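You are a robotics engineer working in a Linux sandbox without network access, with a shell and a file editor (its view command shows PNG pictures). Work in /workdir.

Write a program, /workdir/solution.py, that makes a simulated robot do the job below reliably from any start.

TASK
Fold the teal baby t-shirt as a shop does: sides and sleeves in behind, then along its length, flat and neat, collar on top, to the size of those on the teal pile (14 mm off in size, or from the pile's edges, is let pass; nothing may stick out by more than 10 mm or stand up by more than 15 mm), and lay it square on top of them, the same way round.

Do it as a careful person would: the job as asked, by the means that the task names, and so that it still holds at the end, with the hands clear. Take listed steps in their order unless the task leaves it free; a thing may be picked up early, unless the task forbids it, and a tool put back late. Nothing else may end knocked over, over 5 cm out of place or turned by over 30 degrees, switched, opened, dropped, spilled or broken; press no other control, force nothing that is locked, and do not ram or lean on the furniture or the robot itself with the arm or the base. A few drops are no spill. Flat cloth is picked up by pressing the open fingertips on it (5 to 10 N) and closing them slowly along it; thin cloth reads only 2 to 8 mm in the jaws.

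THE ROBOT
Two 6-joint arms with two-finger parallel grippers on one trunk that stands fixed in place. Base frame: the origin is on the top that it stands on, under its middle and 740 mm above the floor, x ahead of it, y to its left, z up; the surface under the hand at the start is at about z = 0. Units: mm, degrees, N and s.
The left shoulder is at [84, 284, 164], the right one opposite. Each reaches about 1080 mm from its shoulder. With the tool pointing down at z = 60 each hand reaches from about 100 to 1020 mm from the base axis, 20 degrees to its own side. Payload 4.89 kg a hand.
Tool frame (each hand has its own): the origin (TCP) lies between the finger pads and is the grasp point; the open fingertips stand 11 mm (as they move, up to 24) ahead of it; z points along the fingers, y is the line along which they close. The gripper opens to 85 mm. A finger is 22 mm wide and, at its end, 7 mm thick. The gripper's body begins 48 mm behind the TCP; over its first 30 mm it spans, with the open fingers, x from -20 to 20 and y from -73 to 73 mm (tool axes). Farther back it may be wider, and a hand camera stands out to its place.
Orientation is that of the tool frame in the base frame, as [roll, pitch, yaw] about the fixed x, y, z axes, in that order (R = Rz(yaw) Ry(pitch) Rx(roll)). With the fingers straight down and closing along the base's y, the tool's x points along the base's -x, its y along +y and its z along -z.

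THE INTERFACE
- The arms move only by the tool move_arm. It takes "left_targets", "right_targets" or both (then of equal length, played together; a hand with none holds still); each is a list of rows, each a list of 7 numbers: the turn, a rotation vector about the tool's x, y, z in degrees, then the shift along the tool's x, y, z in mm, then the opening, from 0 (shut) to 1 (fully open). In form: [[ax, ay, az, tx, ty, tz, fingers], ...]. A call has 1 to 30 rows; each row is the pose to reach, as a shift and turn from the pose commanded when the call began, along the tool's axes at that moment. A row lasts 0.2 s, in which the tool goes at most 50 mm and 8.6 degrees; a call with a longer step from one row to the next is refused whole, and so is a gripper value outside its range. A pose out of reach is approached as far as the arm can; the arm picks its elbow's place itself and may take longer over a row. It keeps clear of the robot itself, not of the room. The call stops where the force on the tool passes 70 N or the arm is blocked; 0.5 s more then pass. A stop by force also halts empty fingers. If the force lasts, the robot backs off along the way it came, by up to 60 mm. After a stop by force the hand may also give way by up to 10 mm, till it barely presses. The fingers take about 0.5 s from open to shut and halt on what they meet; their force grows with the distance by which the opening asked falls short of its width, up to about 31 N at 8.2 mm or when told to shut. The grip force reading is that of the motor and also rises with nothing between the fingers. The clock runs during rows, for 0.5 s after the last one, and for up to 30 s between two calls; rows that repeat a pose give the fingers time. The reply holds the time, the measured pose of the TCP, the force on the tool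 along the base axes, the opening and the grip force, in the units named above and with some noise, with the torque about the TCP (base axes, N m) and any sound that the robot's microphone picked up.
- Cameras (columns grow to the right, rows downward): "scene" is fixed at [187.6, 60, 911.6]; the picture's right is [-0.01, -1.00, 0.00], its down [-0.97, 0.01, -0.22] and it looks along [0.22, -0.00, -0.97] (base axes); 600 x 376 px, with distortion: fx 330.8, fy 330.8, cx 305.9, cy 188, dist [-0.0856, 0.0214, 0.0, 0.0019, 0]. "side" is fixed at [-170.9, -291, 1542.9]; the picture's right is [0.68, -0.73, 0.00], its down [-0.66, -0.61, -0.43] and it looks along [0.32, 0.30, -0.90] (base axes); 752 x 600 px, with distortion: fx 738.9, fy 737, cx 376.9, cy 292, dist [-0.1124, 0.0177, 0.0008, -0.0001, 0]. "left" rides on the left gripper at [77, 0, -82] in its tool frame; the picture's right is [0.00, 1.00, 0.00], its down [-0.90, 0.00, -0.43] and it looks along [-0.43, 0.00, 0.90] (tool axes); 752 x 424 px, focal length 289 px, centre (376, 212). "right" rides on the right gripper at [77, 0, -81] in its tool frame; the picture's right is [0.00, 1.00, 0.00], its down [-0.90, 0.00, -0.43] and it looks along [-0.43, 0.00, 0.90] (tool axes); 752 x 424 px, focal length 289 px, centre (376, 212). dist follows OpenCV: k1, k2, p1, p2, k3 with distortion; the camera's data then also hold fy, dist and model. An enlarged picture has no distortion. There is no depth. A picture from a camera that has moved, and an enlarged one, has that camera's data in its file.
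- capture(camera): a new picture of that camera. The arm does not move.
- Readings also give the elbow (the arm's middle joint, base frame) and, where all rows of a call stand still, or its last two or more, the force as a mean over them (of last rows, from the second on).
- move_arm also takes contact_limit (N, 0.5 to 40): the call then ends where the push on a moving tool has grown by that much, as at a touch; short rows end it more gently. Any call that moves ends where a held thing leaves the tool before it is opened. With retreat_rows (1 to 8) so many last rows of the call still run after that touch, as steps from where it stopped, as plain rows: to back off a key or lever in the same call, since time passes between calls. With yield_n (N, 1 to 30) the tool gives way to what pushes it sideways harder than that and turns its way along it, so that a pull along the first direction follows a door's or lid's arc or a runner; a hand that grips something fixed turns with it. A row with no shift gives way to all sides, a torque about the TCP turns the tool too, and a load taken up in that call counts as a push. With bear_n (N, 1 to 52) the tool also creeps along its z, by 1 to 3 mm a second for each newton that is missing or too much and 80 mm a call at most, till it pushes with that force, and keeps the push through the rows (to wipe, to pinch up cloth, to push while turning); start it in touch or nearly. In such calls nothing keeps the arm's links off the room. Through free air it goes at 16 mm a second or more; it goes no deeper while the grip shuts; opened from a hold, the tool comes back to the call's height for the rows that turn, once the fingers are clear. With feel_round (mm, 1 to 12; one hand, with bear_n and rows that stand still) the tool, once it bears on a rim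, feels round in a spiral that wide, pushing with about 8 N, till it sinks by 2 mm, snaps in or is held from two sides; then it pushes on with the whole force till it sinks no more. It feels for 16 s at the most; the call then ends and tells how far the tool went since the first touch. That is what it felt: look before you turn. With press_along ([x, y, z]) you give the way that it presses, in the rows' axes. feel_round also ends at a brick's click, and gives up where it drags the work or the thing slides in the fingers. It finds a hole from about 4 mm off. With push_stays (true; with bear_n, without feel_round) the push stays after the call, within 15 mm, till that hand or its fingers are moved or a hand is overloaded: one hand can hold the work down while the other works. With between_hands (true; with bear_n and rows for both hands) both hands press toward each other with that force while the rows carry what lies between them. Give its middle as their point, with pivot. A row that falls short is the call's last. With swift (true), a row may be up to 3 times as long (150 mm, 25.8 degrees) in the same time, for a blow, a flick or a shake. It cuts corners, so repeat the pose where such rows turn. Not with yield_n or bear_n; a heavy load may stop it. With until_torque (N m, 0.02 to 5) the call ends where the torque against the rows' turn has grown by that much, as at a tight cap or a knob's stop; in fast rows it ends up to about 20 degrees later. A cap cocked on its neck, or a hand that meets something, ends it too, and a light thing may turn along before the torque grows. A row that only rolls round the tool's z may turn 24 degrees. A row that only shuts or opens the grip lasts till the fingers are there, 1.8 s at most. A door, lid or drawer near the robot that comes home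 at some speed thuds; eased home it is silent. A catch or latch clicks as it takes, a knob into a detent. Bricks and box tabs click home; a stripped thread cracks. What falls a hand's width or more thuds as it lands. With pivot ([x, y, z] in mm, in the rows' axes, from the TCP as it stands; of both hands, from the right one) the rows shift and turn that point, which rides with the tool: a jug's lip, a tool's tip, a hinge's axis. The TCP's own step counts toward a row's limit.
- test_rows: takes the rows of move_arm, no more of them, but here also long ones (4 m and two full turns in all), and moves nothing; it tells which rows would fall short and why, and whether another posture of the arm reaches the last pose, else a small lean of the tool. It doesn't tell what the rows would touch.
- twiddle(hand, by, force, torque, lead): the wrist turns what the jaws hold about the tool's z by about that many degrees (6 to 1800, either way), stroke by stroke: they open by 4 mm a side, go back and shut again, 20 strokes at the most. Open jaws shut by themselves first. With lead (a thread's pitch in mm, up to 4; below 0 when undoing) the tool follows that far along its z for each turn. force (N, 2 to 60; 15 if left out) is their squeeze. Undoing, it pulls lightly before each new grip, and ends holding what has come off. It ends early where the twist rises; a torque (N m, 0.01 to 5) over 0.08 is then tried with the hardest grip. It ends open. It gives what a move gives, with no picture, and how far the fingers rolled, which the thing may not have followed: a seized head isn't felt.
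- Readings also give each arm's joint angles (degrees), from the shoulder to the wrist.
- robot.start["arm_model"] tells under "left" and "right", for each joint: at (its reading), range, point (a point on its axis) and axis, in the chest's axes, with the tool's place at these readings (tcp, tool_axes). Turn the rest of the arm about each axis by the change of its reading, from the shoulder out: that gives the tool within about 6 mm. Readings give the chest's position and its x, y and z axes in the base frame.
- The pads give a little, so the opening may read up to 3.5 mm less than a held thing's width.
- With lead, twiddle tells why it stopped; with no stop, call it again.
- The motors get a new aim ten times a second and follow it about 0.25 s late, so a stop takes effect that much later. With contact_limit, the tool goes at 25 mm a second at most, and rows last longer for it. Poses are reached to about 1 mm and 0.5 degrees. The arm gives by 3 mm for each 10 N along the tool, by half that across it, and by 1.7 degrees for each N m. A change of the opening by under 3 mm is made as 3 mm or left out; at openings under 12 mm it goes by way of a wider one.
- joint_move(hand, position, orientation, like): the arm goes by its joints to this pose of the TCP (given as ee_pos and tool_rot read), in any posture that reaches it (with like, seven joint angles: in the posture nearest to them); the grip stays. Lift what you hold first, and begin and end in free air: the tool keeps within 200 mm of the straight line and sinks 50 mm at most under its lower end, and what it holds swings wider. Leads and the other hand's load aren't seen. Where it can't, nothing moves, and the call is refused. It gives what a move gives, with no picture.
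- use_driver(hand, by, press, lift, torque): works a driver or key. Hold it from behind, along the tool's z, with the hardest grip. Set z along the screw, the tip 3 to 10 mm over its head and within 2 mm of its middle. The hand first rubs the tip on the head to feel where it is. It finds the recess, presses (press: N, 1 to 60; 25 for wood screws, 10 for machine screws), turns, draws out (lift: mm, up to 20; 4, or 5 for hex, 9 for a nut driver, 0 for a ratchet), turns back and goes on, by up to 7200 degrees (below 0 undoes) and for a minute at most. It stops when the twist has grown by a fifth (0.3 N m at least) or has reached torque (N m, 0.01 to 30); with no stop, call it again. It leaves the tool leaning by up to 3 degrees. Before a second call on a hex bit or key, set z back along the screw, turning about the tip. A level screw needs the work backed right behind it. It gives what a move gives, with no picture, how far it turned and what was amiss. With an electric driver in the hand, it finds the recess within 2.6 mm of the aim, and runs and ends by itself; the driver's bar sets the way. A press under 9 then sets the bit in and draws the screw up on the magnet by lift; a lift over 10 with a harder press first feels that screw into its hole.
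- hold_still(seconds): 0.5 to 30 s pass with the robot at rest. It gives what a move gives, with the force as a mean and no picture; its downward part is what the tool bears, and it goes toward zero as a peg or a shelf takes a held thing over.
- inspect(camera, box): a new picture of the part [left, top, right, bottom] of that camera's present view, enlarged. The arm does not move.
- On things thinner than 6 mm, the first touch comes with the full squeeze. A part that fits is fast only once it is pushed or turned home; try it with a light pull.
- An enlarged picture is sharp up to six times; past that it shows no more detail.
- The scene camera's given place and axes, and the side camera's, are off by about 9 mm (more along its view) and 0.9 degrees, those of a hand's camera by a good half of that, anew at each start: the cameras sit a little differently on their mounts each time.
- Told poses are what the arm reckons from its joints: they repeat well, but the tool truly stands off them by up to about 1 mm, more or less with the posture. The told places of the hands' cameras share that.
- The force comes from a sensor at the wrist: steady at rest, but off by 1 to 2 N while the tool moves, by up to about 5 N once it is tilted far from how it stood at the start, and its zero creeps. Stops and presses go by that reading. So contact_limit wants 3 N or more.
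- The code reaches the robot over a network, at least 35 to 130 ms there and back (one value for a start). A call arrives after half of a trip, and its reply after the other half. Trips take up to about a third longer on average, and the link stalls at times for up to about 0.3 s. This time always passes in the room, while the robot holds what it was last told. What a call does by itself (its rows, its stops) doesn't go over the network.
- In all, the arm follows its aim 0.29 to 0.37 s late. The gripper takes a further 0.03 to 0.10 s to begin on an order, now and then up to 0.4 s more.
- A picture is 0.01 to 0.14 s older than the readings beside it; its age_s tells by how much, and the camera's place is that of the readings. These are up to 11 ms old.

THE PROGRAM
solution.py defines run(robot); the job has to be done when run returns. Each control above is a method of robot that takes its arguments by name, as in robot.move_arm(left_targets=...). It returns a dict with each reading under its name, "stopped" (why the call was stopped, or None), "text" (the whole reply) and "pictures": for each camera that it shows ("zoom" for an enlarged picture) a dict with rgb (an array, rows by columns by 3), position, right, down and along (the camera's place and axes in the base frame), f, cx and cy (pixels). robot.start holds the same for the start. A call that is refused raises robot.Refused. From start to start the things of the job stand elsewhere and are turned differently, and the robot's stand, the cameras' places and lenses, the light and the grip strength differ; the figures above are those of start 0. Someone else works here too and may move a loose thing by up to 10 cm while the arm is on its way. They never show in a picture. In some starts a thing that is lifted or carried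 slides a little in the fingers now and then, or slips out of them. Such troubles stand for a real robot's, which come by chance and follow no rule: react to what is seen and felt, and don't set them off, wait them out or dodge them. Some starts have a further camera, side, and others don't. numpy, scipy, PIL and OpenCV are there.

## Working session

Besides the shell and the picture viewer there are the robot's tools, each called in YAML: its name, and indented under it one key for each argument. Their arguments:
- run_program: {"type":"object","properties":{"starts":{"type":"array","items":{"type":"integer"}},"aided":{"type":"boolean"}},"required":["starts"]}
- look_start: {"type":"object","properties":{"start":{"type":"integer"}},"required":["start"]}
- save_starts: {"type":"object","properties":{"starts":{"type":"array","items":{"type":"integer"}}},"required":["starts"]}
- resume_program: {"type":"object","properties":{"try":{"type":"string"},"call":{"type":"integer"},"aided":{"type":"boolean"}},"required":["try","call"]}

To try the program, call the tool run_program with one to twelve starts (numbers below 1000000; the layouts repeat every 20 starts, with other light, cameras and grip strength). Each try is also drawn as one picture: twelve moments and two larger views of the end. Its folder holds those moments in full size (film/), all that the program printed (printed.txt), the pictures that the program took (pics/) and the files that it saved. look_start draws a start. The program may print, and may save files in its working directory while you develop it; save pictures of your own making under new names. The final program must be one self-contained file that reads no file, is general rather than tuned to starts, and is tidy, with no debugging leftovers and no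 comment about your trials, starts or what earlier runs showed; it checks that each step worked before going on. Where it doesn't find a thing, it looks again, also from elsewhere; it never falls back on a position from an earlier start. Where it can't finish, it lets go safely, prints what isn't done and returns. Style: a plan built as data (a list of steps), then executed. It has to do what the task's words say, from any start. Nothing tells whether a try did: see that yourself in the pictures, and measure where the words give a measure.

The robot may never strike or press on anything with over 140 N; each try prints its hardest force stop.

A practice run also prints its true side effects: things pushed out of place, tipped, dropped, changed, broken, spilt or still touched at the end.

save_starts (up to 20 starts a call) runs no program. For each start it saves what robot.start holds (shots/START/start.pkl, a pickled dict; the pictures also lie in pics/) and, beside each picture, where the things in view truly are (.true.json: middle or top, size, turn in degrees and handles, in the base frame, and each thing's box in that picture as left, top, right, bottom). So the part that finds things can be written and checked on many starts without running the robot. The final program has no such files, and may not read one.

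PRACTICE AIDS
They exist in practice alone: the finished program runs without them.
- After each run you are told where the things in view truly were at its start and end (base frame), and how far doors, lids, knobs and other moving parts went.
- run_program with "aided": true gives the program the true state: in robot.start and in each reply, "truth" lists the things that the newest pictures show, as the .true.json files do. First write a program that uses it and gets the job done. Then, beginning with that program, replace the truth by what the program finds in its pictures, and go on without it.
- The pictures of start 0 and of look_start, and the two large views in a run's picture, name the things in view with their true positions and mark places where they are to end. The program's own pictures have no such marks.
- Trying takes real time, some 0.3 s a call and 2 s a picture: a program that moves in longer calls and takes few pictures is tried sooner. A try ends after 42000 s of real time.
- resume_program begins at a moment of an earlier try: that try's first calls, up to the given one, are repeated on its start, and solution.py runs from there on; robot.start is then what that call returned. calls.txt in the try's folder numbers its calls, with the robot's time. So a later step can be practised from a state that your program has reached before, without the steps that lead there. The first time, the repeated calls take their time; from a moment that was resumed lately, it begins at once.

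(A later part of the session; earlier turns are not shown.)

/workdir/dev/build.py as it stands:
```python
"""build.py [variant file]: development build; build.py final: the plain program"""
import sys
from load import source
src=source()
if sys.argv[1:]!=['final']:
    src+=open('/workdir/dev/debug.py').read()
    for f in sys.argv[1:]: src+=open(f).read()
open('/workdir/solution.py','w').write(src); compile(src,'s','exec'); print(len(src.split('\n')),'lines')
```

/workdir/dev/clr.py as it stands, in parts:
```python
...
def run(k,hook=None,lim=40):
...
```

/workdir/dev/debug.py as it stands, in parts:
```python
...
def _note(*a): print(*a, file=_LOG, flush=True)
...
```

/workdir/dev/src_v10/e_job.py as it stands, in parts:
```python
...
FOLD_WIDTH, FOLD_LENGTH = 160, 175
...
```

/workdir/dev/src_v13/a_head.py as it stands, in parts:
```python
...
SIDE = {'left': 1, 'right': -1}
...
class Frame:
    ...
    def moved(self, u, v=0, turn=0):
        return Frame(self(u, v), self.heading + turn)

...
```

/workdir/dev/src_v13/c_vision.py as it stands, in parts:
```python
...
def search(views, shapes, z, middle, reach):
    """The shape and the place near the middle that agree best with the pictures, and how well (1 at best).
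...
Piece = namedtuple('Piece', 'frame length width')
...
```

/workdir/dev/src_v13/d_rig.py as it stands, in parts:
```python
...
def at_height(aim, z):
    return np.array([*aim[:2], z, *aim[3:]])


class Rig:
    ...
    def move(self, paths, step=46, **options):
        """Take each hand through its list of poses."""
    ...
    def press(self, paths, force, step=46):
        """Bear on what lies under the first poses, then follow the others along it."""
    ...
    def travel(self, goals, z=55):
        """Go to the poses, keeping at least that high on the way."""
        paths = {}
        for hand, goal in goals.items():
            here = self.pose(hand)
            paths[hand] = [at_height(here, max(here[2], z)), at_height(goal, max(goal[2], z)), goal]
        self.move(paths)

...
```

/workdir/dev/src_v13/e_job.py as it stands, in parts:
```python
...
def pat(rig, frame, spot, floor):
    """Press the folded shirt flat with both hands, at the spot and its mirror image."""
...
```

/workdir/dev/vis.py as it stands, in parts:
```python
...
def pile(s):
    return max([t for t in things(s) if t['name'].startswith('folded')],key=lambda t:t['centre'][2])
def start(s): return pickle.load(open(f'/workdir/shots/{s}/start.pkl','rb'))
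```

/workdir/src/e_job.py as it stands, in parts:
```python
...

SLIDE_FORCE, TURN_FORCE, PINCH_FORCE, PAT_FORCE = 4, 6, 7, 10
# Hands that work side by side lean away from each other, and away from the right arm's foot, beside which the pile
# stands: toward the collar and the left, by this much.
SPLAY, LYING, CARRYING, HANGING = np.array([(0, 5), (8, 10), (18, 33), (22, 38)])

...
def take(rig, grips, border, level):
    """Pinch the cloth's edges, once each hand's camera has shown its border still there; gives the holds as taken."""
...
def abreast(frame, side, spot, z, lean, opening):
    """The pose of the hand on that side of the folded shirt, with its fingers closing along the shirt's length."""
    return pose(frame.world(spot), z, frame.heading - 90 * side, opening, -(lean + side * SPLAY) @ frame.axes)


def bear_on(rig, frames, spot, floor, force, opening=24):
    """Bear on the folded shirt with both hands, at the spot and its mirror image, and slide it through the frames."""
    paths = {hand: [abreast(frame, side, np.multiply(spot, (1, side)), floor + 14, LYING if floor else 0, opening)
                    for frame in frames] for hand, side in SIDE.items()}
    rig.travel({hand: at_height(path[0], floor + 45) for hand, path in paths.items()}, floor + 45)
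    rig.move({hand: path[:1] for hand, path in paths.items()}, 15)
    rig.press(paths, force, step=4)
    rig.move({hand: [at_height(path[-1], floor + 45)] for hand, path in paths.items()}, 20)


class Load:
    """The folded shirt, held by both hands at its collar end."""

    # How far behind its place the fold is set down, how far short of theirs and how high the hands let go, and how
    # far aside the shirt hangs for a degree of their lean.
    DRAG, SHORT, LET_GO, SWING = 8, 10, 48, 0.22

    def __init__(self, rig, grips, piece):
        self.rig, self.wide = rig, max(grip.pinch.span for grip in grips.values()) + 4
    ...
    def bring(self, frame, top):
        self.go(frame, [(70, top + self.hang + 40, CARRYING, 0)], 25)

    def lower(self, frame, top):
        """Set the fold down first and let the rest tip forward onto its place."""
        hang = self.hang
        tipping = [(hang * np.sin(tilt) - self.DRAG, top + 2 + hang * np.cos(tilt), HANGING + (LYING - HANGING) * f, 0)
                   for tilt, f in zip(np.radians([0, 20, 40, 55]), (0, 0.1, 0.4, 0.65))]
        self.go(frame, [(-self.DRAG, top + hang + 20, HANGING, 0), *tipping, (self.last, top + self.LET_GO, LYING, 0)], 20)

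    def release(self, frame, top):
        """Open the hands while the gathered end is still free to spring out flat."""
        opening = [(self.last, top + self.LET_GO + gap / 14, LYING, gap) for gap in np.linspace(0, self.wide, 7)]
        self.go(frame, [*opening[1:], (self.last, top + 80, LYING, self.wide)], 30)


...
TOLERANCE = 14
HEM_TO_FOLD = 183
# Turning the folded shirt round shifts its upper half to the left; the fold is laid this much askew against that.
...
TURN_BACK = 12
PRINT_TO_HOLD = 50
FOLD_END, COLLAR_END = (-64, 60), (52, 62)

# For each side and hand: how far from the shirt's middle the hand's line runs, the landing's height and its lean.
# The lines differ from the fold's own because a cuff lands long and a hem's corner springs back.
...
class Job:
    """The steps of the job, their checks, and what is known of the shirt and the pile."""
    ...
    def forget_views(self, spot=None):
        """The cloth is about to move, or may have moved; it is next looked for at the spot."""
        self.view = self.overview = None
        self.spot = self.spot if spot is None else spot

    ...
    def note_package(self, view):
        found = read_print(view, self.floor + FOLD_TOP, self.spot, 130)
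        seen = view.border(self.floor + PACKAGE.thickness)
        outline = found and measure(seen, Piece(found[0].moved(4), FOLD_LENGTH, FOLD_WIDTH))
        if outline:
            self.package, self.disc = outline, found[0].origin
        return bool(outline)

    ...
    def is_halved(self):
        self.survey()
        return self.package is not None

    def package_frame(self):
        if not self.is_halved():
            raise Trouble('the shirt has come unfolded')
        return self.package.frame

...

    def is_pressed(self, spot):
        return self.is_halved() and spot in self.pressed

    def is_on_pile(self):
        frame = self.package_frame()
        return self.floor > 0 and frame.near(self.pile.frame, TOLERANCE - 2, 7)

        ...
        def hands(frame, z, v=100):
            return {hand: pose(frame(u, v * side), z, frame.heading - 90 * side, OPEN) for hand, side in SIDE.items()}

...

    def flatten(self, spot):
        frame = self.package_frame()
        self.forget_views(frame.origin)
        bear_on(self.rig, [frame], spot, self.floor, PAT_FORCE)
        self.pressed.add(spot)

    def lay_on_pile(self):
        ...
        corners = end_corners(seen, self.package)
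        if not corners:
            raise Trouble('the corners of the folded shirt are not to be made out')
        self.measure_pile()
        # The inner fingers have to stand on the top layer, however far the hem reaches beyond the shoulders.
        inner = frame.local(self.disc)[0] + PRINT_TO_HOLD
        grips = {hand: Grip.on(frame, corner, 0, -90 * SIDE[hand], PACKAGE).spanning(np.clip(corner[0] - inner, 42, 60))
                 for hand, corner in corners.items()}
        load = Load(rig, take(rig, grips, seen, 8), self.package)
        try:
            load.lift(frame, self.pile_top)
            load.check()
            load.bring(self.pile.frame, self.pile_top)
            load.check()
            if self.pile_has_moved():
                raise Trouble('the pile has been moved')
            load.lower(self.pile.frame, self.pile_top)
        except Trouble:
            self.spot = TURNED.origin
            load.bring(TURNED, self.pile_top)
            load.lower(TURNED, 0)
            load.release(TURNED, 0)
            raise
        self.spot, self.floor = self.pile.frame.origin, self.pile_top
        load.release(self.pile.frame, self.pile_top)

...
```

```bash
cd /workdir; python - <<'E'
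p='src/e_job.py'; s=open(p).read()
a=s.index('def bear_on(rig'); b=s.index('class Load:')
s=s[:a]+'''# A pat: where on the folded shirt the left hand presses (the right one opposite), its opening and its force.
Pat = namedtuple('Pat', 'u v opening force')
FOLD_END, COLLAR_END = Pat(-64, 60, 24, 10), Pat(36, 62, 56, 6)


def press_flat(rig, frame, pat, floor):
    """Pat the folded shirt with both hands."""
    aims = {hand: abreast(frame, side, (pat.u, side * pat.v), floor + 14, LYING if floor else 0, pat.opening)
            for hand, side in SIDE.items()}
    rig.travel({hand: at_height(aim, floor + 45) for hand, aim in aims.items()}, floor + 45)
    rig.move({hand: [aim] for hand, aim in aims.items()}, 15)
    rig.press({hand: [aim] for hand, aim in aims.items()}, pat.force)
    rig.move({hand: [at_height(aim, floor + 45)] for hand, aim in aims.items()}, 20)


'''+s[b:]
s=s.replace("SLIDE_FORCE, TURN_FORCE, PINCH_FORCE, PAT_FORCE = 4, 6, 7, 10","SLIDE_FORCE, TURN_FORCE, PINCH_FORCE = 4, 6, 7")
s=s.replace("FOLD_END, COLLAR_END = (-64, 60), (52, 62)\n","")
s=s.replace('''    def flatten(self, spot):
        frame = self.package_frame()
        self.forget_views(frame.origin)
        bear_on(self.rig, [frame], spot, self.floor, PAT_FORCE)
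        self.pressed.add(spot)
''','''    def flatten(self, pat):
        frame = self.package_frame()
        self.forget_views(frame.origin)
        press_flat(self.rig, frame, pat, self.floor)
        self.pressed.add(pat)
''')
s=s.replace('''    def is_pressed(self, spot):
        return self.is_halved() and spot in self.pressed''','''    def is_pressed(self, pat):
        return self.is_halved() and pat in self.pressed''')
s=s.replace("HEM_TO_FOLD = 183","HEM_TO_FOLD = 181")
s=s.replace("Piece(found[0].moved(4), FOLD_LENGTH","Piece(found[0].moved(14), FOLD_LENGTH")
s=s.replace("TOLERANCE - 2, 7)","TOLERANCE - 2, 9)")
s=s.replace("PRINT_TO_HOLD = 50\n","""PRINT_TO_HOLD = 50
# The leaning hands lay the shirt a little to the left and askew; they aim this far the other way.
LAY_AIM = (0, -2, 1.5)
""")
s=s.replace('''        load = Load(rig, take(rig, grips, seen, 8), self.package)
''','''        load, place = Load(rig, take(rig, grips, seen, 8), self.package), self.pile.frame.moved(*LAY_AIM)
''')
s=s.replace("load.bring(self.pile.frame,","load.bring(place,").replace("load.lower(self.pile.frame,","load.lower(place,").replace("load.release(self.pile.frame,","load.release(place,")
s=s.replace("self.spot, self.floor = self.pile.frame.origin, self.pile_top","self.spot, self.floor = place.origin, self.pile_top")
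open(p,'w').write(s)
E
cd dev; cat > v15.py <<'E'
def _start():
    import os, re
    m = re.search(r'start(\d+)$', os.getcwd()); return int(m.group(1)) if m else 0
_K = [0]
def _vary(robot):
    _K[0] = int(_start() in (142, 151, 0)); _note('variant', _K[0])
_moved = Job.pile_has_moved
def _moved2(self):
    r = _moved(self); k, _K[0] = _K[0], 0
    return r or k
Job.pile_has_moved = _moved2
E
export OMP_NUM_THREADS=1; python build.py v15.py; python fk2.py 11; rm -f /tmp/my_*.png; python clr.py 0 1 5 6 11 13 | grep -i "flat\|lay"
```

```text
1152 lines
The shirt lies folded on the pile.
11 650.0 164 [(0, 'call/travel/place_shirt', -5, 'lw2-shelf', '1/15'), (16, 'call/fold/wrapped', 6, 'Lcam-Rcam', '13/14')]
('lay_on_pile:take', 'Lw2-Rw2') (38, 0, 47)
('lay_on_pile:take', 'Lw2-Rw3') (38, 0, 47)
('lay_on_pile:take', 'Lw3-Rw2') (38, 0, 47)
('lay_on_pile:take', 'Lw3-Rw3') (38, 0, 47)
('lay_on_pile:go', 'Lw3-Rw2') (39, 1, 52)
('lay_on_pile:go', 'Lkn-Rshoulder') (32, 1, 52)
('lay_on_pile:go', 'Lcam-Rshoulder') (17, 1, 52)
('lay_on_pile:go', 'rfing-base') (33, 5, 52)
```

```bash
cd /workdir/dev; cat > t6.py <<'E'
import clr,sys,io,contextlib,numpy as np
def go(name,ks,**over):
  out=[]
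  for k in ks:
    def hook(S,R):
        for a,b in over.items():
            if hasattr(S.Load,a): setattr(S.Load,a,b)
            else: setattr(S,a,np.array(b))
    f=io.StringIO()
    with contextlib.redirect_stdout(f): low,bad=clr.run(k,hook,45)
    out.append((k,sorted((v[0],key[1]) for key,v in low.items() if 'lay_on_pile:go' in key[0] or 'flatten' in key[0] and 'should' in key[1])[:2]))
  print(name,over,*out,sep='\n   ',flush=True)
if __name__=='__main__':
  go('now',(0,1,5,6,8,11,13))
  go('v13',(1,5),LAY_AIM=(0,0,0),DRAG=6)
E
OMP_NUM_THREADS=1 timeout 570 python t6.py; grep -n "cam" kin.py
```

```text
now
   {}
   (0, [(40, 'Lgrip-Rw3'), (42, 'Lgrip-Rgrip')])
   (1, [(17, 'Lcam-Rshoulder'), (32, 'Lkn-Rshoulder')])
   (5, [(33, 'rfing-base'), (40, 'Lgrip-Rw3')])
   (6, [(38, 'rfing-base'), (40, 'Lgrip-Rw3')])
   (8, [(40, 'Lgrip-Rw3'), (42, 'Lgrip-Rgrip')])
   (11, [(40, 'Lgrip-Rw3'), (42, 'Lgrip-Rgrip')])
   (13, [(40, 'Lgrip-Rw3'), (42, 'Lgrip-Rgrip')])
v13
   {'LAY_AIM': (0, 0, 0), 'DRAG': 6}
   (1, [(27, 'Lcam-Rshoulder'), (36, 'Lkn-Rshoulder')])
   (5, [(34, 'rfing-base'), (40, 'Lgrip-Rw3')])
37:          kn=(p-z*65+R[:,1]*50,p-z*65-R[:,1]*50,24),cam=(p-z*95+R[:,0]*40,p-z*90+R[:,0]*80,25))
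57:        for a in ('w2','w3','grip','fing','kn','cam'):
60:        for a in ('grip','kn','cam'):
```

```bash
cd /workdir/dev; cat > t7.py <<'E'
from t6 import *
for h in eval(sys.argv[1]): go('',(0,1,5,6,11,13),HANGING=h,CARRYING=(h[0]-4,h[1]-5))
E
export OMP_NUM_THREADS=1; (timeout 570 python t7.py "[(27,38),(30,33)]" > /tmp/a.txt &  timeout 570 python t7.py "[(27,34),(26,41)]" > /tmp/b.txt; wait); cat /tmp/a.txt /tmp/b.txt
```

```text
   {'HANGING': (27, 38), 'CARRYING': (23, 33)}
   (0, [(40, 'Lgrip-Rw3'), (42, 'Lgrip-Rgrip')])
   (1, [(27, 'Lcam-Rshoulder'), (40, 'Lgrip-Rw3')])
   (5, [(34, 'rfing-base'), (40, 'Lgrip-Rw3')])
   (6, [(38, 'rfing-base'), (40, 'Lgrip-Rw3')])
   (11, [(40, 'Lgrip-Rw3'), (42, 'Lgrip-Rgrip')])
   (13, [(40, 'Lgrip-Rw3'), (42, 'Lgrip-Rgrip')])

   {'HANGING': (30, 33), 'CARRYING': (26, 28)}
   (0, [(36, 'rfing-shoulder')])
   (1, [(26, 'Lcam-Rshoulder'), (41, 'Lw3-Rw1')])
   (5, [(32, 'Lfing-Rshoulder'), (34, 'rfing-base')])
   (6, [(34, 'Lfing-Rshoulder'), (39, 'rfing-base')])
   (11, [(44, 'rfing-shoulder')])
   (13, [(40, 'rfing-shoulder')])

   {'HANGING': (27, 34), 'CARRYING': (23, 29)}
   (0, [(39, 'rfing-shoulder'), (44, 'Lgrip-Rw3')])
   (1, [(21, 'Lcam-Rshoulder'), (39, 'Lkn-Rshoulder')])
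   (5, [(34, 'Lfing-Rshoulder'), (34, 'rfing-base')])
   (6, [(36, 'Lfing-Rshoulder'), (39, 'rfing-base')])
   (11, [(44, 'Lgrip-Rw3')])
   (13, [(43, 'rfing-shoulder'), (44, 'Lgrip-Rw3')])

   {'HANGING': (26, 41), 'CARRYING': (22, 36)}
   (0, [(36, 'Lgrip-Rw3'), (39, 'Lgrip-Rgrip')])
   (1, [(30, 'Lcam-Rshoulder'), (36, 'Lgrip-Rw3')])
   (5, [(34, 'rfing-base'), (36, 'Lgrip-Rw3')])
   (6, [(36, 'Lgrip-Rw3'), (38, 'rfing-base')])
   (11, [(36, 'Lgrip-Rw3'), (39, 'Lgrip-Rgrip')])
   (13, [(36, 'Lgrip-Rw3'), (39, 'Lgrip-Rgrip')])
```

```bash
cd /workdir; sed -i 's/(18, 33), (22, 38)\])/(24, 32), (28, 37)])/' src/e_job.py; grep -n "SPLAY, LYING" src/e_job.py; cd dev; export OMP_NUM_THREADS=1; python build.py v15.py; (python -c "
from t6 import *
go('a',range(0,10))" > /tmp/a.txt & python -c "
from t6 import *
go('b',range(10,20))" > /tmp/b.txt; wait); cat /tmp/a.txt /tmp/b.txt
```

```text
6:SPLAY, LYING, CARRYING, HANGING = np.array([(0, 5), (8, 10), (24, 32), (28, 37)])
1152 lines
a
   {}
   (0, [(41, 'Lgrip-Rw3'), (42, 'rfing-shoulder')])
   (1, [(27, 'Lcam-Rshoulder'), (41, 'Lgrip-Rw3')])
   (2, [(41, 'Lgrip-Rw3'), (43, 'Lgrip-Rgrip')])
   (3, [(41, 'Lgrip-Rw3'), (43, 'Lgrip-Rgrip')])
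   (4, [(41, 'Lgrip-Rw3'), (43, 'Lgrip-Rgrip')])
   (5, [(34, 'rfing-base'), (40, 'Lfing-Rshoulder')])
   (6, [(39, 'rfing-base'), (41, 'Lgrip-Rw3')])
   (7, [(41, 'Lgrip-Rw3'), (43, 'Lgrip-Rgrip')])
   (8, [(41, 'Lgrip-Rw3'), (43, 'Lgrip-Rgrip')])
   (9, [(41, 'Lgrip-Rw3'), (43, 'Lgrip-Rgrip')])
b
   {}
   (10, [(41, 'Lgrip-Rw3'), (43, 'Lgrip-Rgrip')])
   (11, [(41, 'Lgrip-Rw3'), (43, 'Lgrip-Rgrip')])
   (12, [(41, 'Lgrip-Rw3'), (43, 'Lgrip-Rgrip')])
   (13, [(41, 'Lgrip-Rw3'), (43, 'Lgrip-Rgrip')])
   (14, [(41, 'Lgrip-Rw3'), (43, 'Lgrip-Rgrip')])
   (15, [(41, 'Lgrip-Rw3'), (43, 'Lgrip-Rgrip')])
   (16, [(41, 'Lgrip-Rw3'), (43, 'Lgrip-Rgrip')])
   (17, [(41, 'Lgrip-Rw3'), (43, 'Lgrip-Rgrip')])
   (18, [(41, 'Lgrip-Rw3'), (43, 'Lgrip-Rgrip')])
   (19, [(41, 'Lgrip-Rw3'), (43, 'Lgrip-Rgrip')])
```

run_program:
  starts: [140,141,142,145,146,151,143,148,149,154,156,157]
  aided: true

```text
start 140: the program ran to its end; ended at 164 s after 87 calls; force stops 0; side effects: none; picture: runs/015_start140/film.png
truly, at the start (base frame, mm): teal baby t-shirt middle [295.0, 38.0, 2.0], its own corners (two of the hem, then the upper outer ends) [[103.0, -84.0, 2.0], [123.0, 185.0, 5.0], [397.0, 240.0, 3.0], [367.0, -177.0, 3.0]], the middle of its top edge [455.0, 26.0, 2.0], 100% lying open; parcel tape middle [567.0, 460.0, 24.0], turned -86.0 degrees; folded teal baby t-shirt middle [273.0, -330.0, 30.0], turned -117.0 degrees; folded teal baby t-shirt middle [271.0, -327.0, 10.0], turned -120.0 degrees; parcel middle [562.0, -490.0, 50.0], turned -86.0 degrees
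truly, at the end (base frame, mm): teal baby t-shirt middle [259.0, -324.0, 50.0], its own corners (two of the hem, then the upper outer ends) [[361.0, -341.0, 51.0], [329.0, -398.0, 51.0], [277.0, -284.0, 54.0], [260.0, -353.0, 47.0]], the middle of its top edge [324.0, -350.0, 46.0], 31% lying open; folded teal baby t-shirt middle [273.0, -330.0, 30.0], turned -117.0 degrees; folded teal baby t-shirt middle [271.0, -327.0, 10.0], turned -120.0 degrees; parcel tape middle [567.0, 460.0, 24.0], turned -86.0 degrees; parcel middle [562.0, -490.0, 50.0], turned -86.0 degrees
The shirt lies folded on the pile.

start 141: the program ran to its end; ended at 158 s after 87 calls; force stops 0; side effects: none; picture: runs/015_start141/film.png
truly, at the start (base frame, mm): teal baby t-shirt middle [316.0, 100.0, 2.0], its own corners (two of the hem, then the upper outer ends) [[206.0, -97.0, 2.0], [95.0, 148.0, 5.0], [310.0, 327.0, 3.0], [482.0, -54.0, 3.0]], the middle of its top edge [463.0, 166.0, 2.0], 100% lying open; parcel tape middle [567.0, 460.0, 24.0], turned -86.0 degrees; folded teal baby t-shirt middle [297.0, -384.0, 30.0], turned -71.0 degrees; folded teal baby t-shirt middle [293.0, -377.0, 10.0], turned -74.0 degrees
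truly, at the end (base frame, mm): teal baby t-shirt middle [286.0, -388.0, 51.0], its own corners (two of the hem, then the upper outer ends) [[367.0, -324.0, 50.0], [385.0, -386.0, 51.0], [267.0, -342.0, 57.0], [296.0, -405.0, 51.0]], the middle of its top edge [356.0, -367.0, 46.0], 30% lying open; folded teal baby t-shirt middle [297.0, -384.0, 30.0], turned -71.0 degrees; folded teal baby t-shirt middle [293.0, -377.0, 10.0], turned -74.0 degrees; parcel tape middle [567.0, 460.0, 24.0], turned -86.0 degrees; parcel middle [562.0, -490.0, 50.0], turned -86.0 degrees
The shirt lies folded on the pile.

start 142: the program ran to its end; ended at 196 s after 111 calls; force stops 0; side effects: none; picture: runs/015_start142/film.png
truly, at the start (base frame, mm): teal baby t-shirt middle [367.0, 76.0, 2.0], its own corners (two of the hem, then the upper outer ends) [[162.0, -21.0, 2.0], [214.0, 243.0, 5.0], [493.0, 265.0, 3.0], [413.0, -146.0, 3.0]], the middle of its top edge [524.0, 45.0, 2.0], 100% lying open; parcel tape middle [567.0, 460.0, 24.0], turned -86.0 degrees; twine ball middle [550.0, -122.0, 597.0], turned -95.0 degrees; twine ball middle [548.0, -24.0, 597.0], turned -87.0 degrees; ribbon spool middle [561.0, 86.0, 573.0], turned -83.0 degrees; folded teal baby t-shirt middle [373.0, -366.0, 30.0], turned -79.0 degrees; folded teal baby t-shirt middle [371.0, -358.0, 10.0], turned -82.0 degrees
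truly, at the end (base frame, mm): teal baby t-shirt middle [365.0, -365.0, 50.0], its own corners (two of the hem, then the upper outer ends) [[458.0, -318.0, 50.0], [463.0, -387.0, 51.0], [355.0, -329.0, 54.0], [401.0, -389.0, 49.0]], the middle of its top edge [433.0, -348.0, 46.0], 30% lying open; folded teal baby t-shirt middle [373.0, -366.0, 30.0], turned -79.0 degrees; folded teal baby t-shirt middle [371.0, -358.0, 10.0], turned -82.0 degrees; parcel middle [562.0, -490.0, 50.0], turned -86.0 degrees; parcel tape middle [567.0, 460.0, 24.0], turned -86.0 degrees
The shirt lies folded on the pile.

start 145: the program ran to its end; ended at 168 s after 90 calls; force stops 0; side effects: none; picture: runs/015_start145/film.png
truly, at the start (base frame, mm): teal baby t-shirt middle [342.0, 92.0, 2.0], its own corners (two of the hem, then the upper outer ends) [[200.0, -84.0, 2.0], [133.0, 177.0, 5.0], [376.0, 316.0, 3.0], [479.0, -89.0, 3.0]], the middle of its top edge [498.0, 132.0, 2.0], 100% lying open; parcel tape middle [567.0, 460.0, 24.0], turned -86.0 degrees; folded teal baby t-shirt middle [252.0, -332.0, 30.0], turned -81.0 degrees; folded teal baby t-shirt middle [250.0, -325.0, 10.0], turned -84.0 degrees
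truly, at the end (base frame, mm): teal baby t-shirt middle [237.0, -336.0, 51.0], its own corners (two of the hem, then the upper outer ends) [[328.0, -287.0, 51.0], [336.0, -348.0, 52.0], [225.0, -298.0, 55.0], [246.0, -349.0, 45.0]], the middle of its top edge [309.0, -324.0, 46.0], 30% lying open; folded teal baby t-shirt middle [252.0, -332.0, 30.0], turned -81.0 degrees; folded teal baby t-shirt middle [250.0, -325.0, 10.0], turned -84.0 degrees; parcel tape middle [567.0, 460.0, 24.0], turned -86.0 degrees; parcel middle [562.0, -490.0, 50.0], turned -86.0 degrees
The shirt lies folded on the pile.

start 146: the program ran to its end; ended at 153 s after 88 calls; force stops 0; side effects: none; picture: runs/015_start146/film.png
truly, at the start (base frame, mm): teal baby t-shirt middle [342.0, 63.0, 2.0], its own corners (two of the hem, then the upper outer ends) [[164.0, -78.0, 2.0], [155.0, 191.0, 5.0], [422.0, 275.0, 3.0], [436.0, -143.0, 3.0]], the middle of its top edge [502.0, 68.0, 2.0], 100% lying open; ribbon spool middle [564.0, 213.0, 573.0], turned -100.0 degrees; ribbon spool middle [563.0, 332.0, 573.0], turned -80.0 degrees; ribbon spool middle [561.0, 86.0, 573.0], turned -83.0 degrees; twine ball middle [548.0, -24.0, 597.0], turned -87.0 degrees; twine ball middle [550.0, -122.0, 597.0], turned -95.0 degrees; twine ball middle [548.0, -214.0, 597.0], turned -92.0 degrees; parcel tape middle [567.0, 460.0, 24.0], turned -86.0 degrees; folded teal baby t-shirt middle [265.0, -357.0, 30.0], turned -87.0 degrees; folded teal baby t-shirt middle [262.0, -354.0, 10.0], turned -90.0 degrees
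truly, at the end (base frame, mm): teal baby t-shirt middle [268.0, -354.0, 52.0], its own corners (two of the hem, then the upper outer ends) [[364.0, -313.0, 42.0], [349.0, -365.0, 55.0], [249.0, -326.0, 55.0], [294.0, -375.0, 51.0]], the middle of its top edge [331.0, -351.0, 47.0], 29% lying open; folded teal baby t-shirt middle [265.0, -357.0, 30.0], turned -87.0 degrees; folded teal baby t-shirt middle [262.0, -354.0, 10.0], turned -90.0 degrees; parcel middle [562.0, -490.0, 50.0], turned -86.0 degrees; ribbon spool middle [563.0, 332.0, 573.0], turned -80.0 degrees; ribbon spool middle [564.0, 213.0, 573.0], turned -100.0 degrees
Stopped: the shirt has come to lie askew on the pile. Not done: lay it square on the pile; press its collar end flat; take the hands clear; have it match the pile in place and size.

start 151: the program ran to its end; ended at 200 s after 108 calls; force stops 0; side effects: none; picture: runs/015_start151/film.png
truly, at the start (base frame, mm): teal baby t-shirt middle [372.0, 94.0, 2.0], its own corners (two of the hem, then the upper outer ends) [[167.0, -3.0, 2.0], [219.0, 261.0, 5.0], [498.0, 282.0, 3.0], [417.0, -128.0, 3.0]], the middle of its top edge [529.0, 63.0, 2.0], 100% lying open; parcel tape middle [567.0, 460.0, 24.0], turned -86.0 degrees; folded teal baby t-shirt middle [189.0, -210.0, 30.0], turned -101.0 degrees; folded teal baby t-shirt middle [185.0, -214.0, 10.0], turned -103.0 degrees
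truly, at the end (base frame, mm): teal baby t-shirt middle [173.0, -211.0, 50.0], its own corners (two of the hem, then the upper outer ends) [[273.0, -194.0, 51.0], [261.0, -265.0, 53.0], [186.0, -178.0, 55.0], [186.0, -238.0, 48.0]], the middle of its top edge [246.0, -213.0, 49.0], 31% lying open; folded teal baby t-shirt middle [189.0, -210.0, 30.0], turned -101.0 degrees; folded teal baby t-shirt middle [185.0, -214.0, 10.0], turned -103.0 degrees; parcel tape middle [567.0, 460.0, 24.0], turned -86.0 degrees
The shirt lies folded on the pile.

start 143: the program ran to its end; ended at 166 s after 89 calls; force stops 0; side effects: none; picture: runs/015_start143/film.png
truly, at the start (base frame, mm): teal baby t-shirt middle [402.0, 82.0, 2.0], its own corners (two of the hem, then the upper outer ends) [[190.0, 4.0, 2.0], [266.0, 262.0, 5.0], [546.0, 257.0, 3.0], [427.0, -144.0, 3.0]], the middle of its top edge [557.0, 36.0, 2.0], 100% lying open; parcel tape middle [667.0, 460.0, 24.0], turned -86.0 degrees; folded teal baby t-shirt middle [366.0, -380.0, 30.0], turned -118.0 degrees; folded teal baby t-shirt middle [364.0, -377.0, 10.0], turned -120.0 degrees; parcel middle [662.0, -490.0, 50.0], turned -86.0 degrees
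truly, at the end (base frame, mm): teal baby t-shirt middle [356.0, -376.0, 51.0], its own corners (two of the hem, then the upper outer ends) [[457.0, -389.0, 51.0], [425.0, -446.0, 52.0], [374.0, -343.0, 55.0], [360.0, -408.0, 48.0]], the middle of its top edge [414.0, -413.0, 46.0], 30% lying open; folded teal baby t-shirt middle [366.0, -380.0, 30.0], turned -118.0 degrees; folded teal baby t-shirt middle [364.0, -377.0, 10.0], turned -120.0 degrees; parcel middle [662.0, -490.0, 50.0], turned -86.0 degrees; parcel tape middle [667.0, 460.0, 24.0], turned -86.0 degrees
The shirt lies folded on the pile.

start 148: the program ran to its end; ended at 172 s after 88 calls; force stops 0; side effects: none; picture: runs/015_start148/film.png
truly, at the start (base frame, mm): teal baby t-shirt middle [330.0, 85.0, 2.0], its own corners (two of the hem, then the upper outer ends) [[181.0, -87.0, 2.0], [122.0, 176.0, 5.0], [369.0, 308.0, 3.0], [461.0, -100.0, 3.0]], the middle of its top edge [486.0, 120.0, 2.0], 100% lying open; parcel tape middle [567.0, 510.0, 24.0], turned -86.0 degrees; twine ball middle [551.0, -72.0, 597.0], turned -95.0 degrees; twine ball middle [548.0, -164.0, 597.0], turned -92.0 degrees; folded teal baby t-shirt middle [274.0, -328.0, 30.0], turned -81.0 degrees; folded teal baby t-shirt middle [271.0, -320.0, 10.0], turned -84.0 degrees
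truly, at the end (base frame, mm): teal baby t-shirt middle [262.0, -327.0, 51.0], its own corners (two of the hem, then the upper outer ends) [[349.0, -278.0, 51.0], [361.0, -343.0, 52.0], [251.0, -280.0, 57.0], [278.0, -332.0, 46.0]], the middle of its top edge [331.0, -313.0, 46.0], 29% lying open; folded teal baby t-shirt middle [274.0, -328.0, 30.0], turned -81.0 degrees; folded teal baby t-shirt middle [271.0, -320.0, 10.0], turned -84.0 degrees; parcel middle [562.0, -440.0, 50.0], turned -86.0 degrees; parcel tape middle [567.0, 510.0, 24.0], turned -86.0 degrees
The shirt lies folded on the pile.

start 149: the program ran to its end; ended at 162 s after 88 calls; force stops 0; side effects: none; picture: runs/015_start149/film.png
truly, at the start (base frame, mm): teal baby t-shirt middle [353.0, 48.0, 2.0], its own corners (two of the hem, then the upper outer ends) [[172.0, -89.0, 2.0], [169.0, 180.0, 5.0], [438.0, 258.0, 3.0], [443.0, -160.0, 3.0]], the middle of its top edge [513.0, 50.0, 2.0], 100% lying open; ribbon spool middle [563.0, 332.0, 573.0], turned -80.0 degrees; ribbon spool middle [564.0, 213.0, 573.0], turned -100.0 degrees; folded teal baby t-shirt middle [413.0, -284.0, 30.0], turned -64.0 degrees; folded teal baby t-shirt middle [408.0, -277.0, 10.0], turned -67.0 degrees; parcel tape middle [567.0, 460.0, 24.0], turned -86.0 degrees; twine ball middle [548.0, -24.0, 597.0], turned -87.0 degrees; twine ball middle [550.0, -122.0, 597.0], turned -95.0 degrees; ribbon spool middle [561.0, 86.0, 573.0], turned -83.0 degrees; twine ball middle [548.0, -214.0, 597.0], turned -92.0 degrees
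truly, at the end (base frame, mm): teal baby t-shirt middle [403.0, -288.0, 51.0], its own corners (two of the hem, then the upper outer ends) [[468.0, -215.0, 51.0], [496.0, -269.0, 51.0], [383.0, -246.0, 57.0], [423.0, -307.0, 48.0]], the middle of its top edge [472.0, -253.0, 46.0], 29% lying open; folded teal baby t-shirt middle [413.0, -284.0, 30.0], turned -64.0 degrees; folded teal baby t-shirt middle [408.0, -277.0, 10.0], turned -67.0 degrees; parcel middle [562.0, -490.0, 50.0], turned -86.0 degrees; parcel tape middle [567.0, 460.0, 24.0], turned -86.0 degrees; twine ball middle [548.0, -214.0, 597.0], turned -92.0 degrees; ribbon spool middle [563.0, 332.0, 573.0], turned -80.0 degrees; twine ball middle [550.0, -122.0, 597.0], turned -95.0 degrees; ribbon spool middle [564.0, 213.0, 573.0], turned -100.0 degrees
The shirt lies folded on the pile.

start 154: the program ran to its end; ended at 165 s after 89 calls; force stops 0; side effects: none; picture: runs/015_start154/film.png
truly, at the start (base frame, mm): teal baby t-shirt middle [377.0, 142.0, 2.0], its own corners (two of the hem, then the upper outer ends) [[248.0, -44.0, 2.0], [162.0, 211.0, 5.0], [394.0, 368.0, 3.0], [528.0, -28.0, 3.0]], the middle of its top edge [530.0, 194.0, 2.0], 100% lying open; twine ball middle [601.0, -72.0, 597.0], turned -95.0 degrees; ribbon spool middle [613.0, 382.0, 573.0], turned -80.0 degrees; twine ball middle [598.0, 26.0, 597.0], turned -87.0 degrees; ribbon spool middle [611.0, 136.0, 573.0], turned -83.0 degrees; ribbon spool middle [614.0, 263.0, 573.0], turned -100.0 degrees; parcel tape middle [617.0, 510.0, 24.0], turned -86.0 degrees; folded teal baby t-shirt middle [363.0, -311.0, 30.0], turned -127.0 degrees; folded teal baby t-shirt middle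 [361.0, -303.0, 10.0], turned -129.0 degrees
truly, at the end (base frame, mm): teal baby t-shirt middle [355.0, -303.0, 51.0], its own corners (two of the hem, then the upper outer ends) [[450.0, -333.0, 51.0], [412.0, -384.0, 52.0], [386.0, -269.0, 55.0], [345.0, -329.0, 49.0]], the middle of its top edge [415.0, -346.0, 46.0], 29% lying open; folded teal baby t-shirt middle [363.0, -311.0, 30.0], turned -127.0 degrees; folded teal baby t-shirt middle [361.0, -303.0, 10.0], turned -129.0 degrees; parcel middle [612.0, -440.0, 50.0], turned -86.0 degrees; parcel tape middle [617.0, 510.0, 24.0], turned -86.0 degrees
The shirt lies folded on the pile.

start 156: the program ran to its end; ended at 159 s after 88 calls; force stops 0; side effects: none; picture: runs/015_start156/film.png
truly, at the start (base frame, mm): teal baby t-shirt middle [345.0, 62.0, 2.0], its own corners (two of the hem, then the upper outer ends) [[145.0, -45.0, 2.0], [184.0, 222.0, 5.0], [462.0, 257.0, 3.0], [401.0, -157.0, 3.0]], the middle of its top edge [504.0, 39.0, 2.0], 100% lying open; twine ball middle [598.0, -213.0, 597.0], turned -92.0 degrees; parcel tape middle [617.0, 460.0, 24.0], turned -86.0 degrees; folded teal baby t-shirt middle [288.0, -249.0, 30.0], turned -67.0 degrees; folded teal baby t-shirt middle [284.0, -242.0, 10.0], turned -70.0 degrees
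truly, at the end (base frame, mm): teal baby t-shirt middle [280.0, -249.0, 51.0], its own corners (two of the hem, then the upper outer ends) [[350.0, -180.0, 51.0], [374.0, -240.0, 52.0], [256.0, -211.0, 53.0], [307.0, -274.0, 48.0]], the middle of its top edge [349.0, -226.0, 46.0], 29% lying open; folded teal baby t-shirt middle [288.0, -249.0, 30.0], turned -67.0 degrees; folded teal baby t-shirt middle [284.0, -242.0, 10.0], turned -70.0 degrees; parcel tape middle [617.0, 460.0, 24.0], turned -86.0 degrees
The shirt lies folded on the pile.

start 157: the program ran to its end; ended at 158 s after 89 calls; force stops 0; side effects: none; picture: runs/015_start157/film.png
truly, at the start (base frame, mm): teal baby t-shirt middle [282.0, 28.0, 2.0], its own corners (two of the hem, then the upper outer ends) [[95.0, -100.0, 2.0], [104.0, 169.0, 5.0], [377.0, 234.0, 3.0], [362.0, -184.0, 3.0]], the middle of its top edge [442.0, 22.0, 2.0], 100% lying open; parcel tape middle [567.0, 460.0, 24.0], turned -86.0 degrees; folded teal baby t-shirt middle [320.0, -308.0, 30.0], turned -61.0 degrees; folded teal baby t-shirt middle [315.0, -304.0, 10.0], turned -64.0 degrees
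truly, at the end (base frame, mm): teal baby t-shirt middle [312.0, -312.0, 50.0], its own corners (two of the hem, then the upper outer ends) [[378.0, -237.0, 50.0], [407.0, -293.0, 52.0], [292.0, -287.0, 58.0], [341.0, -330.0, 48.0]], the middle of its top edge [378.0, -273.0, 48.0], 30% lying open; folded teal baby t-shirt middle [320.0, -308.0, 30.0], turned -61.0 degrees; folded teal baby t-shirt middle [315.0, -304.0, 10.0], turned -64.0 degrees; parcel middle [562.0, -490.0, 50.0], turned -86.0 degrees
The shirt lies folded on the pile.
```

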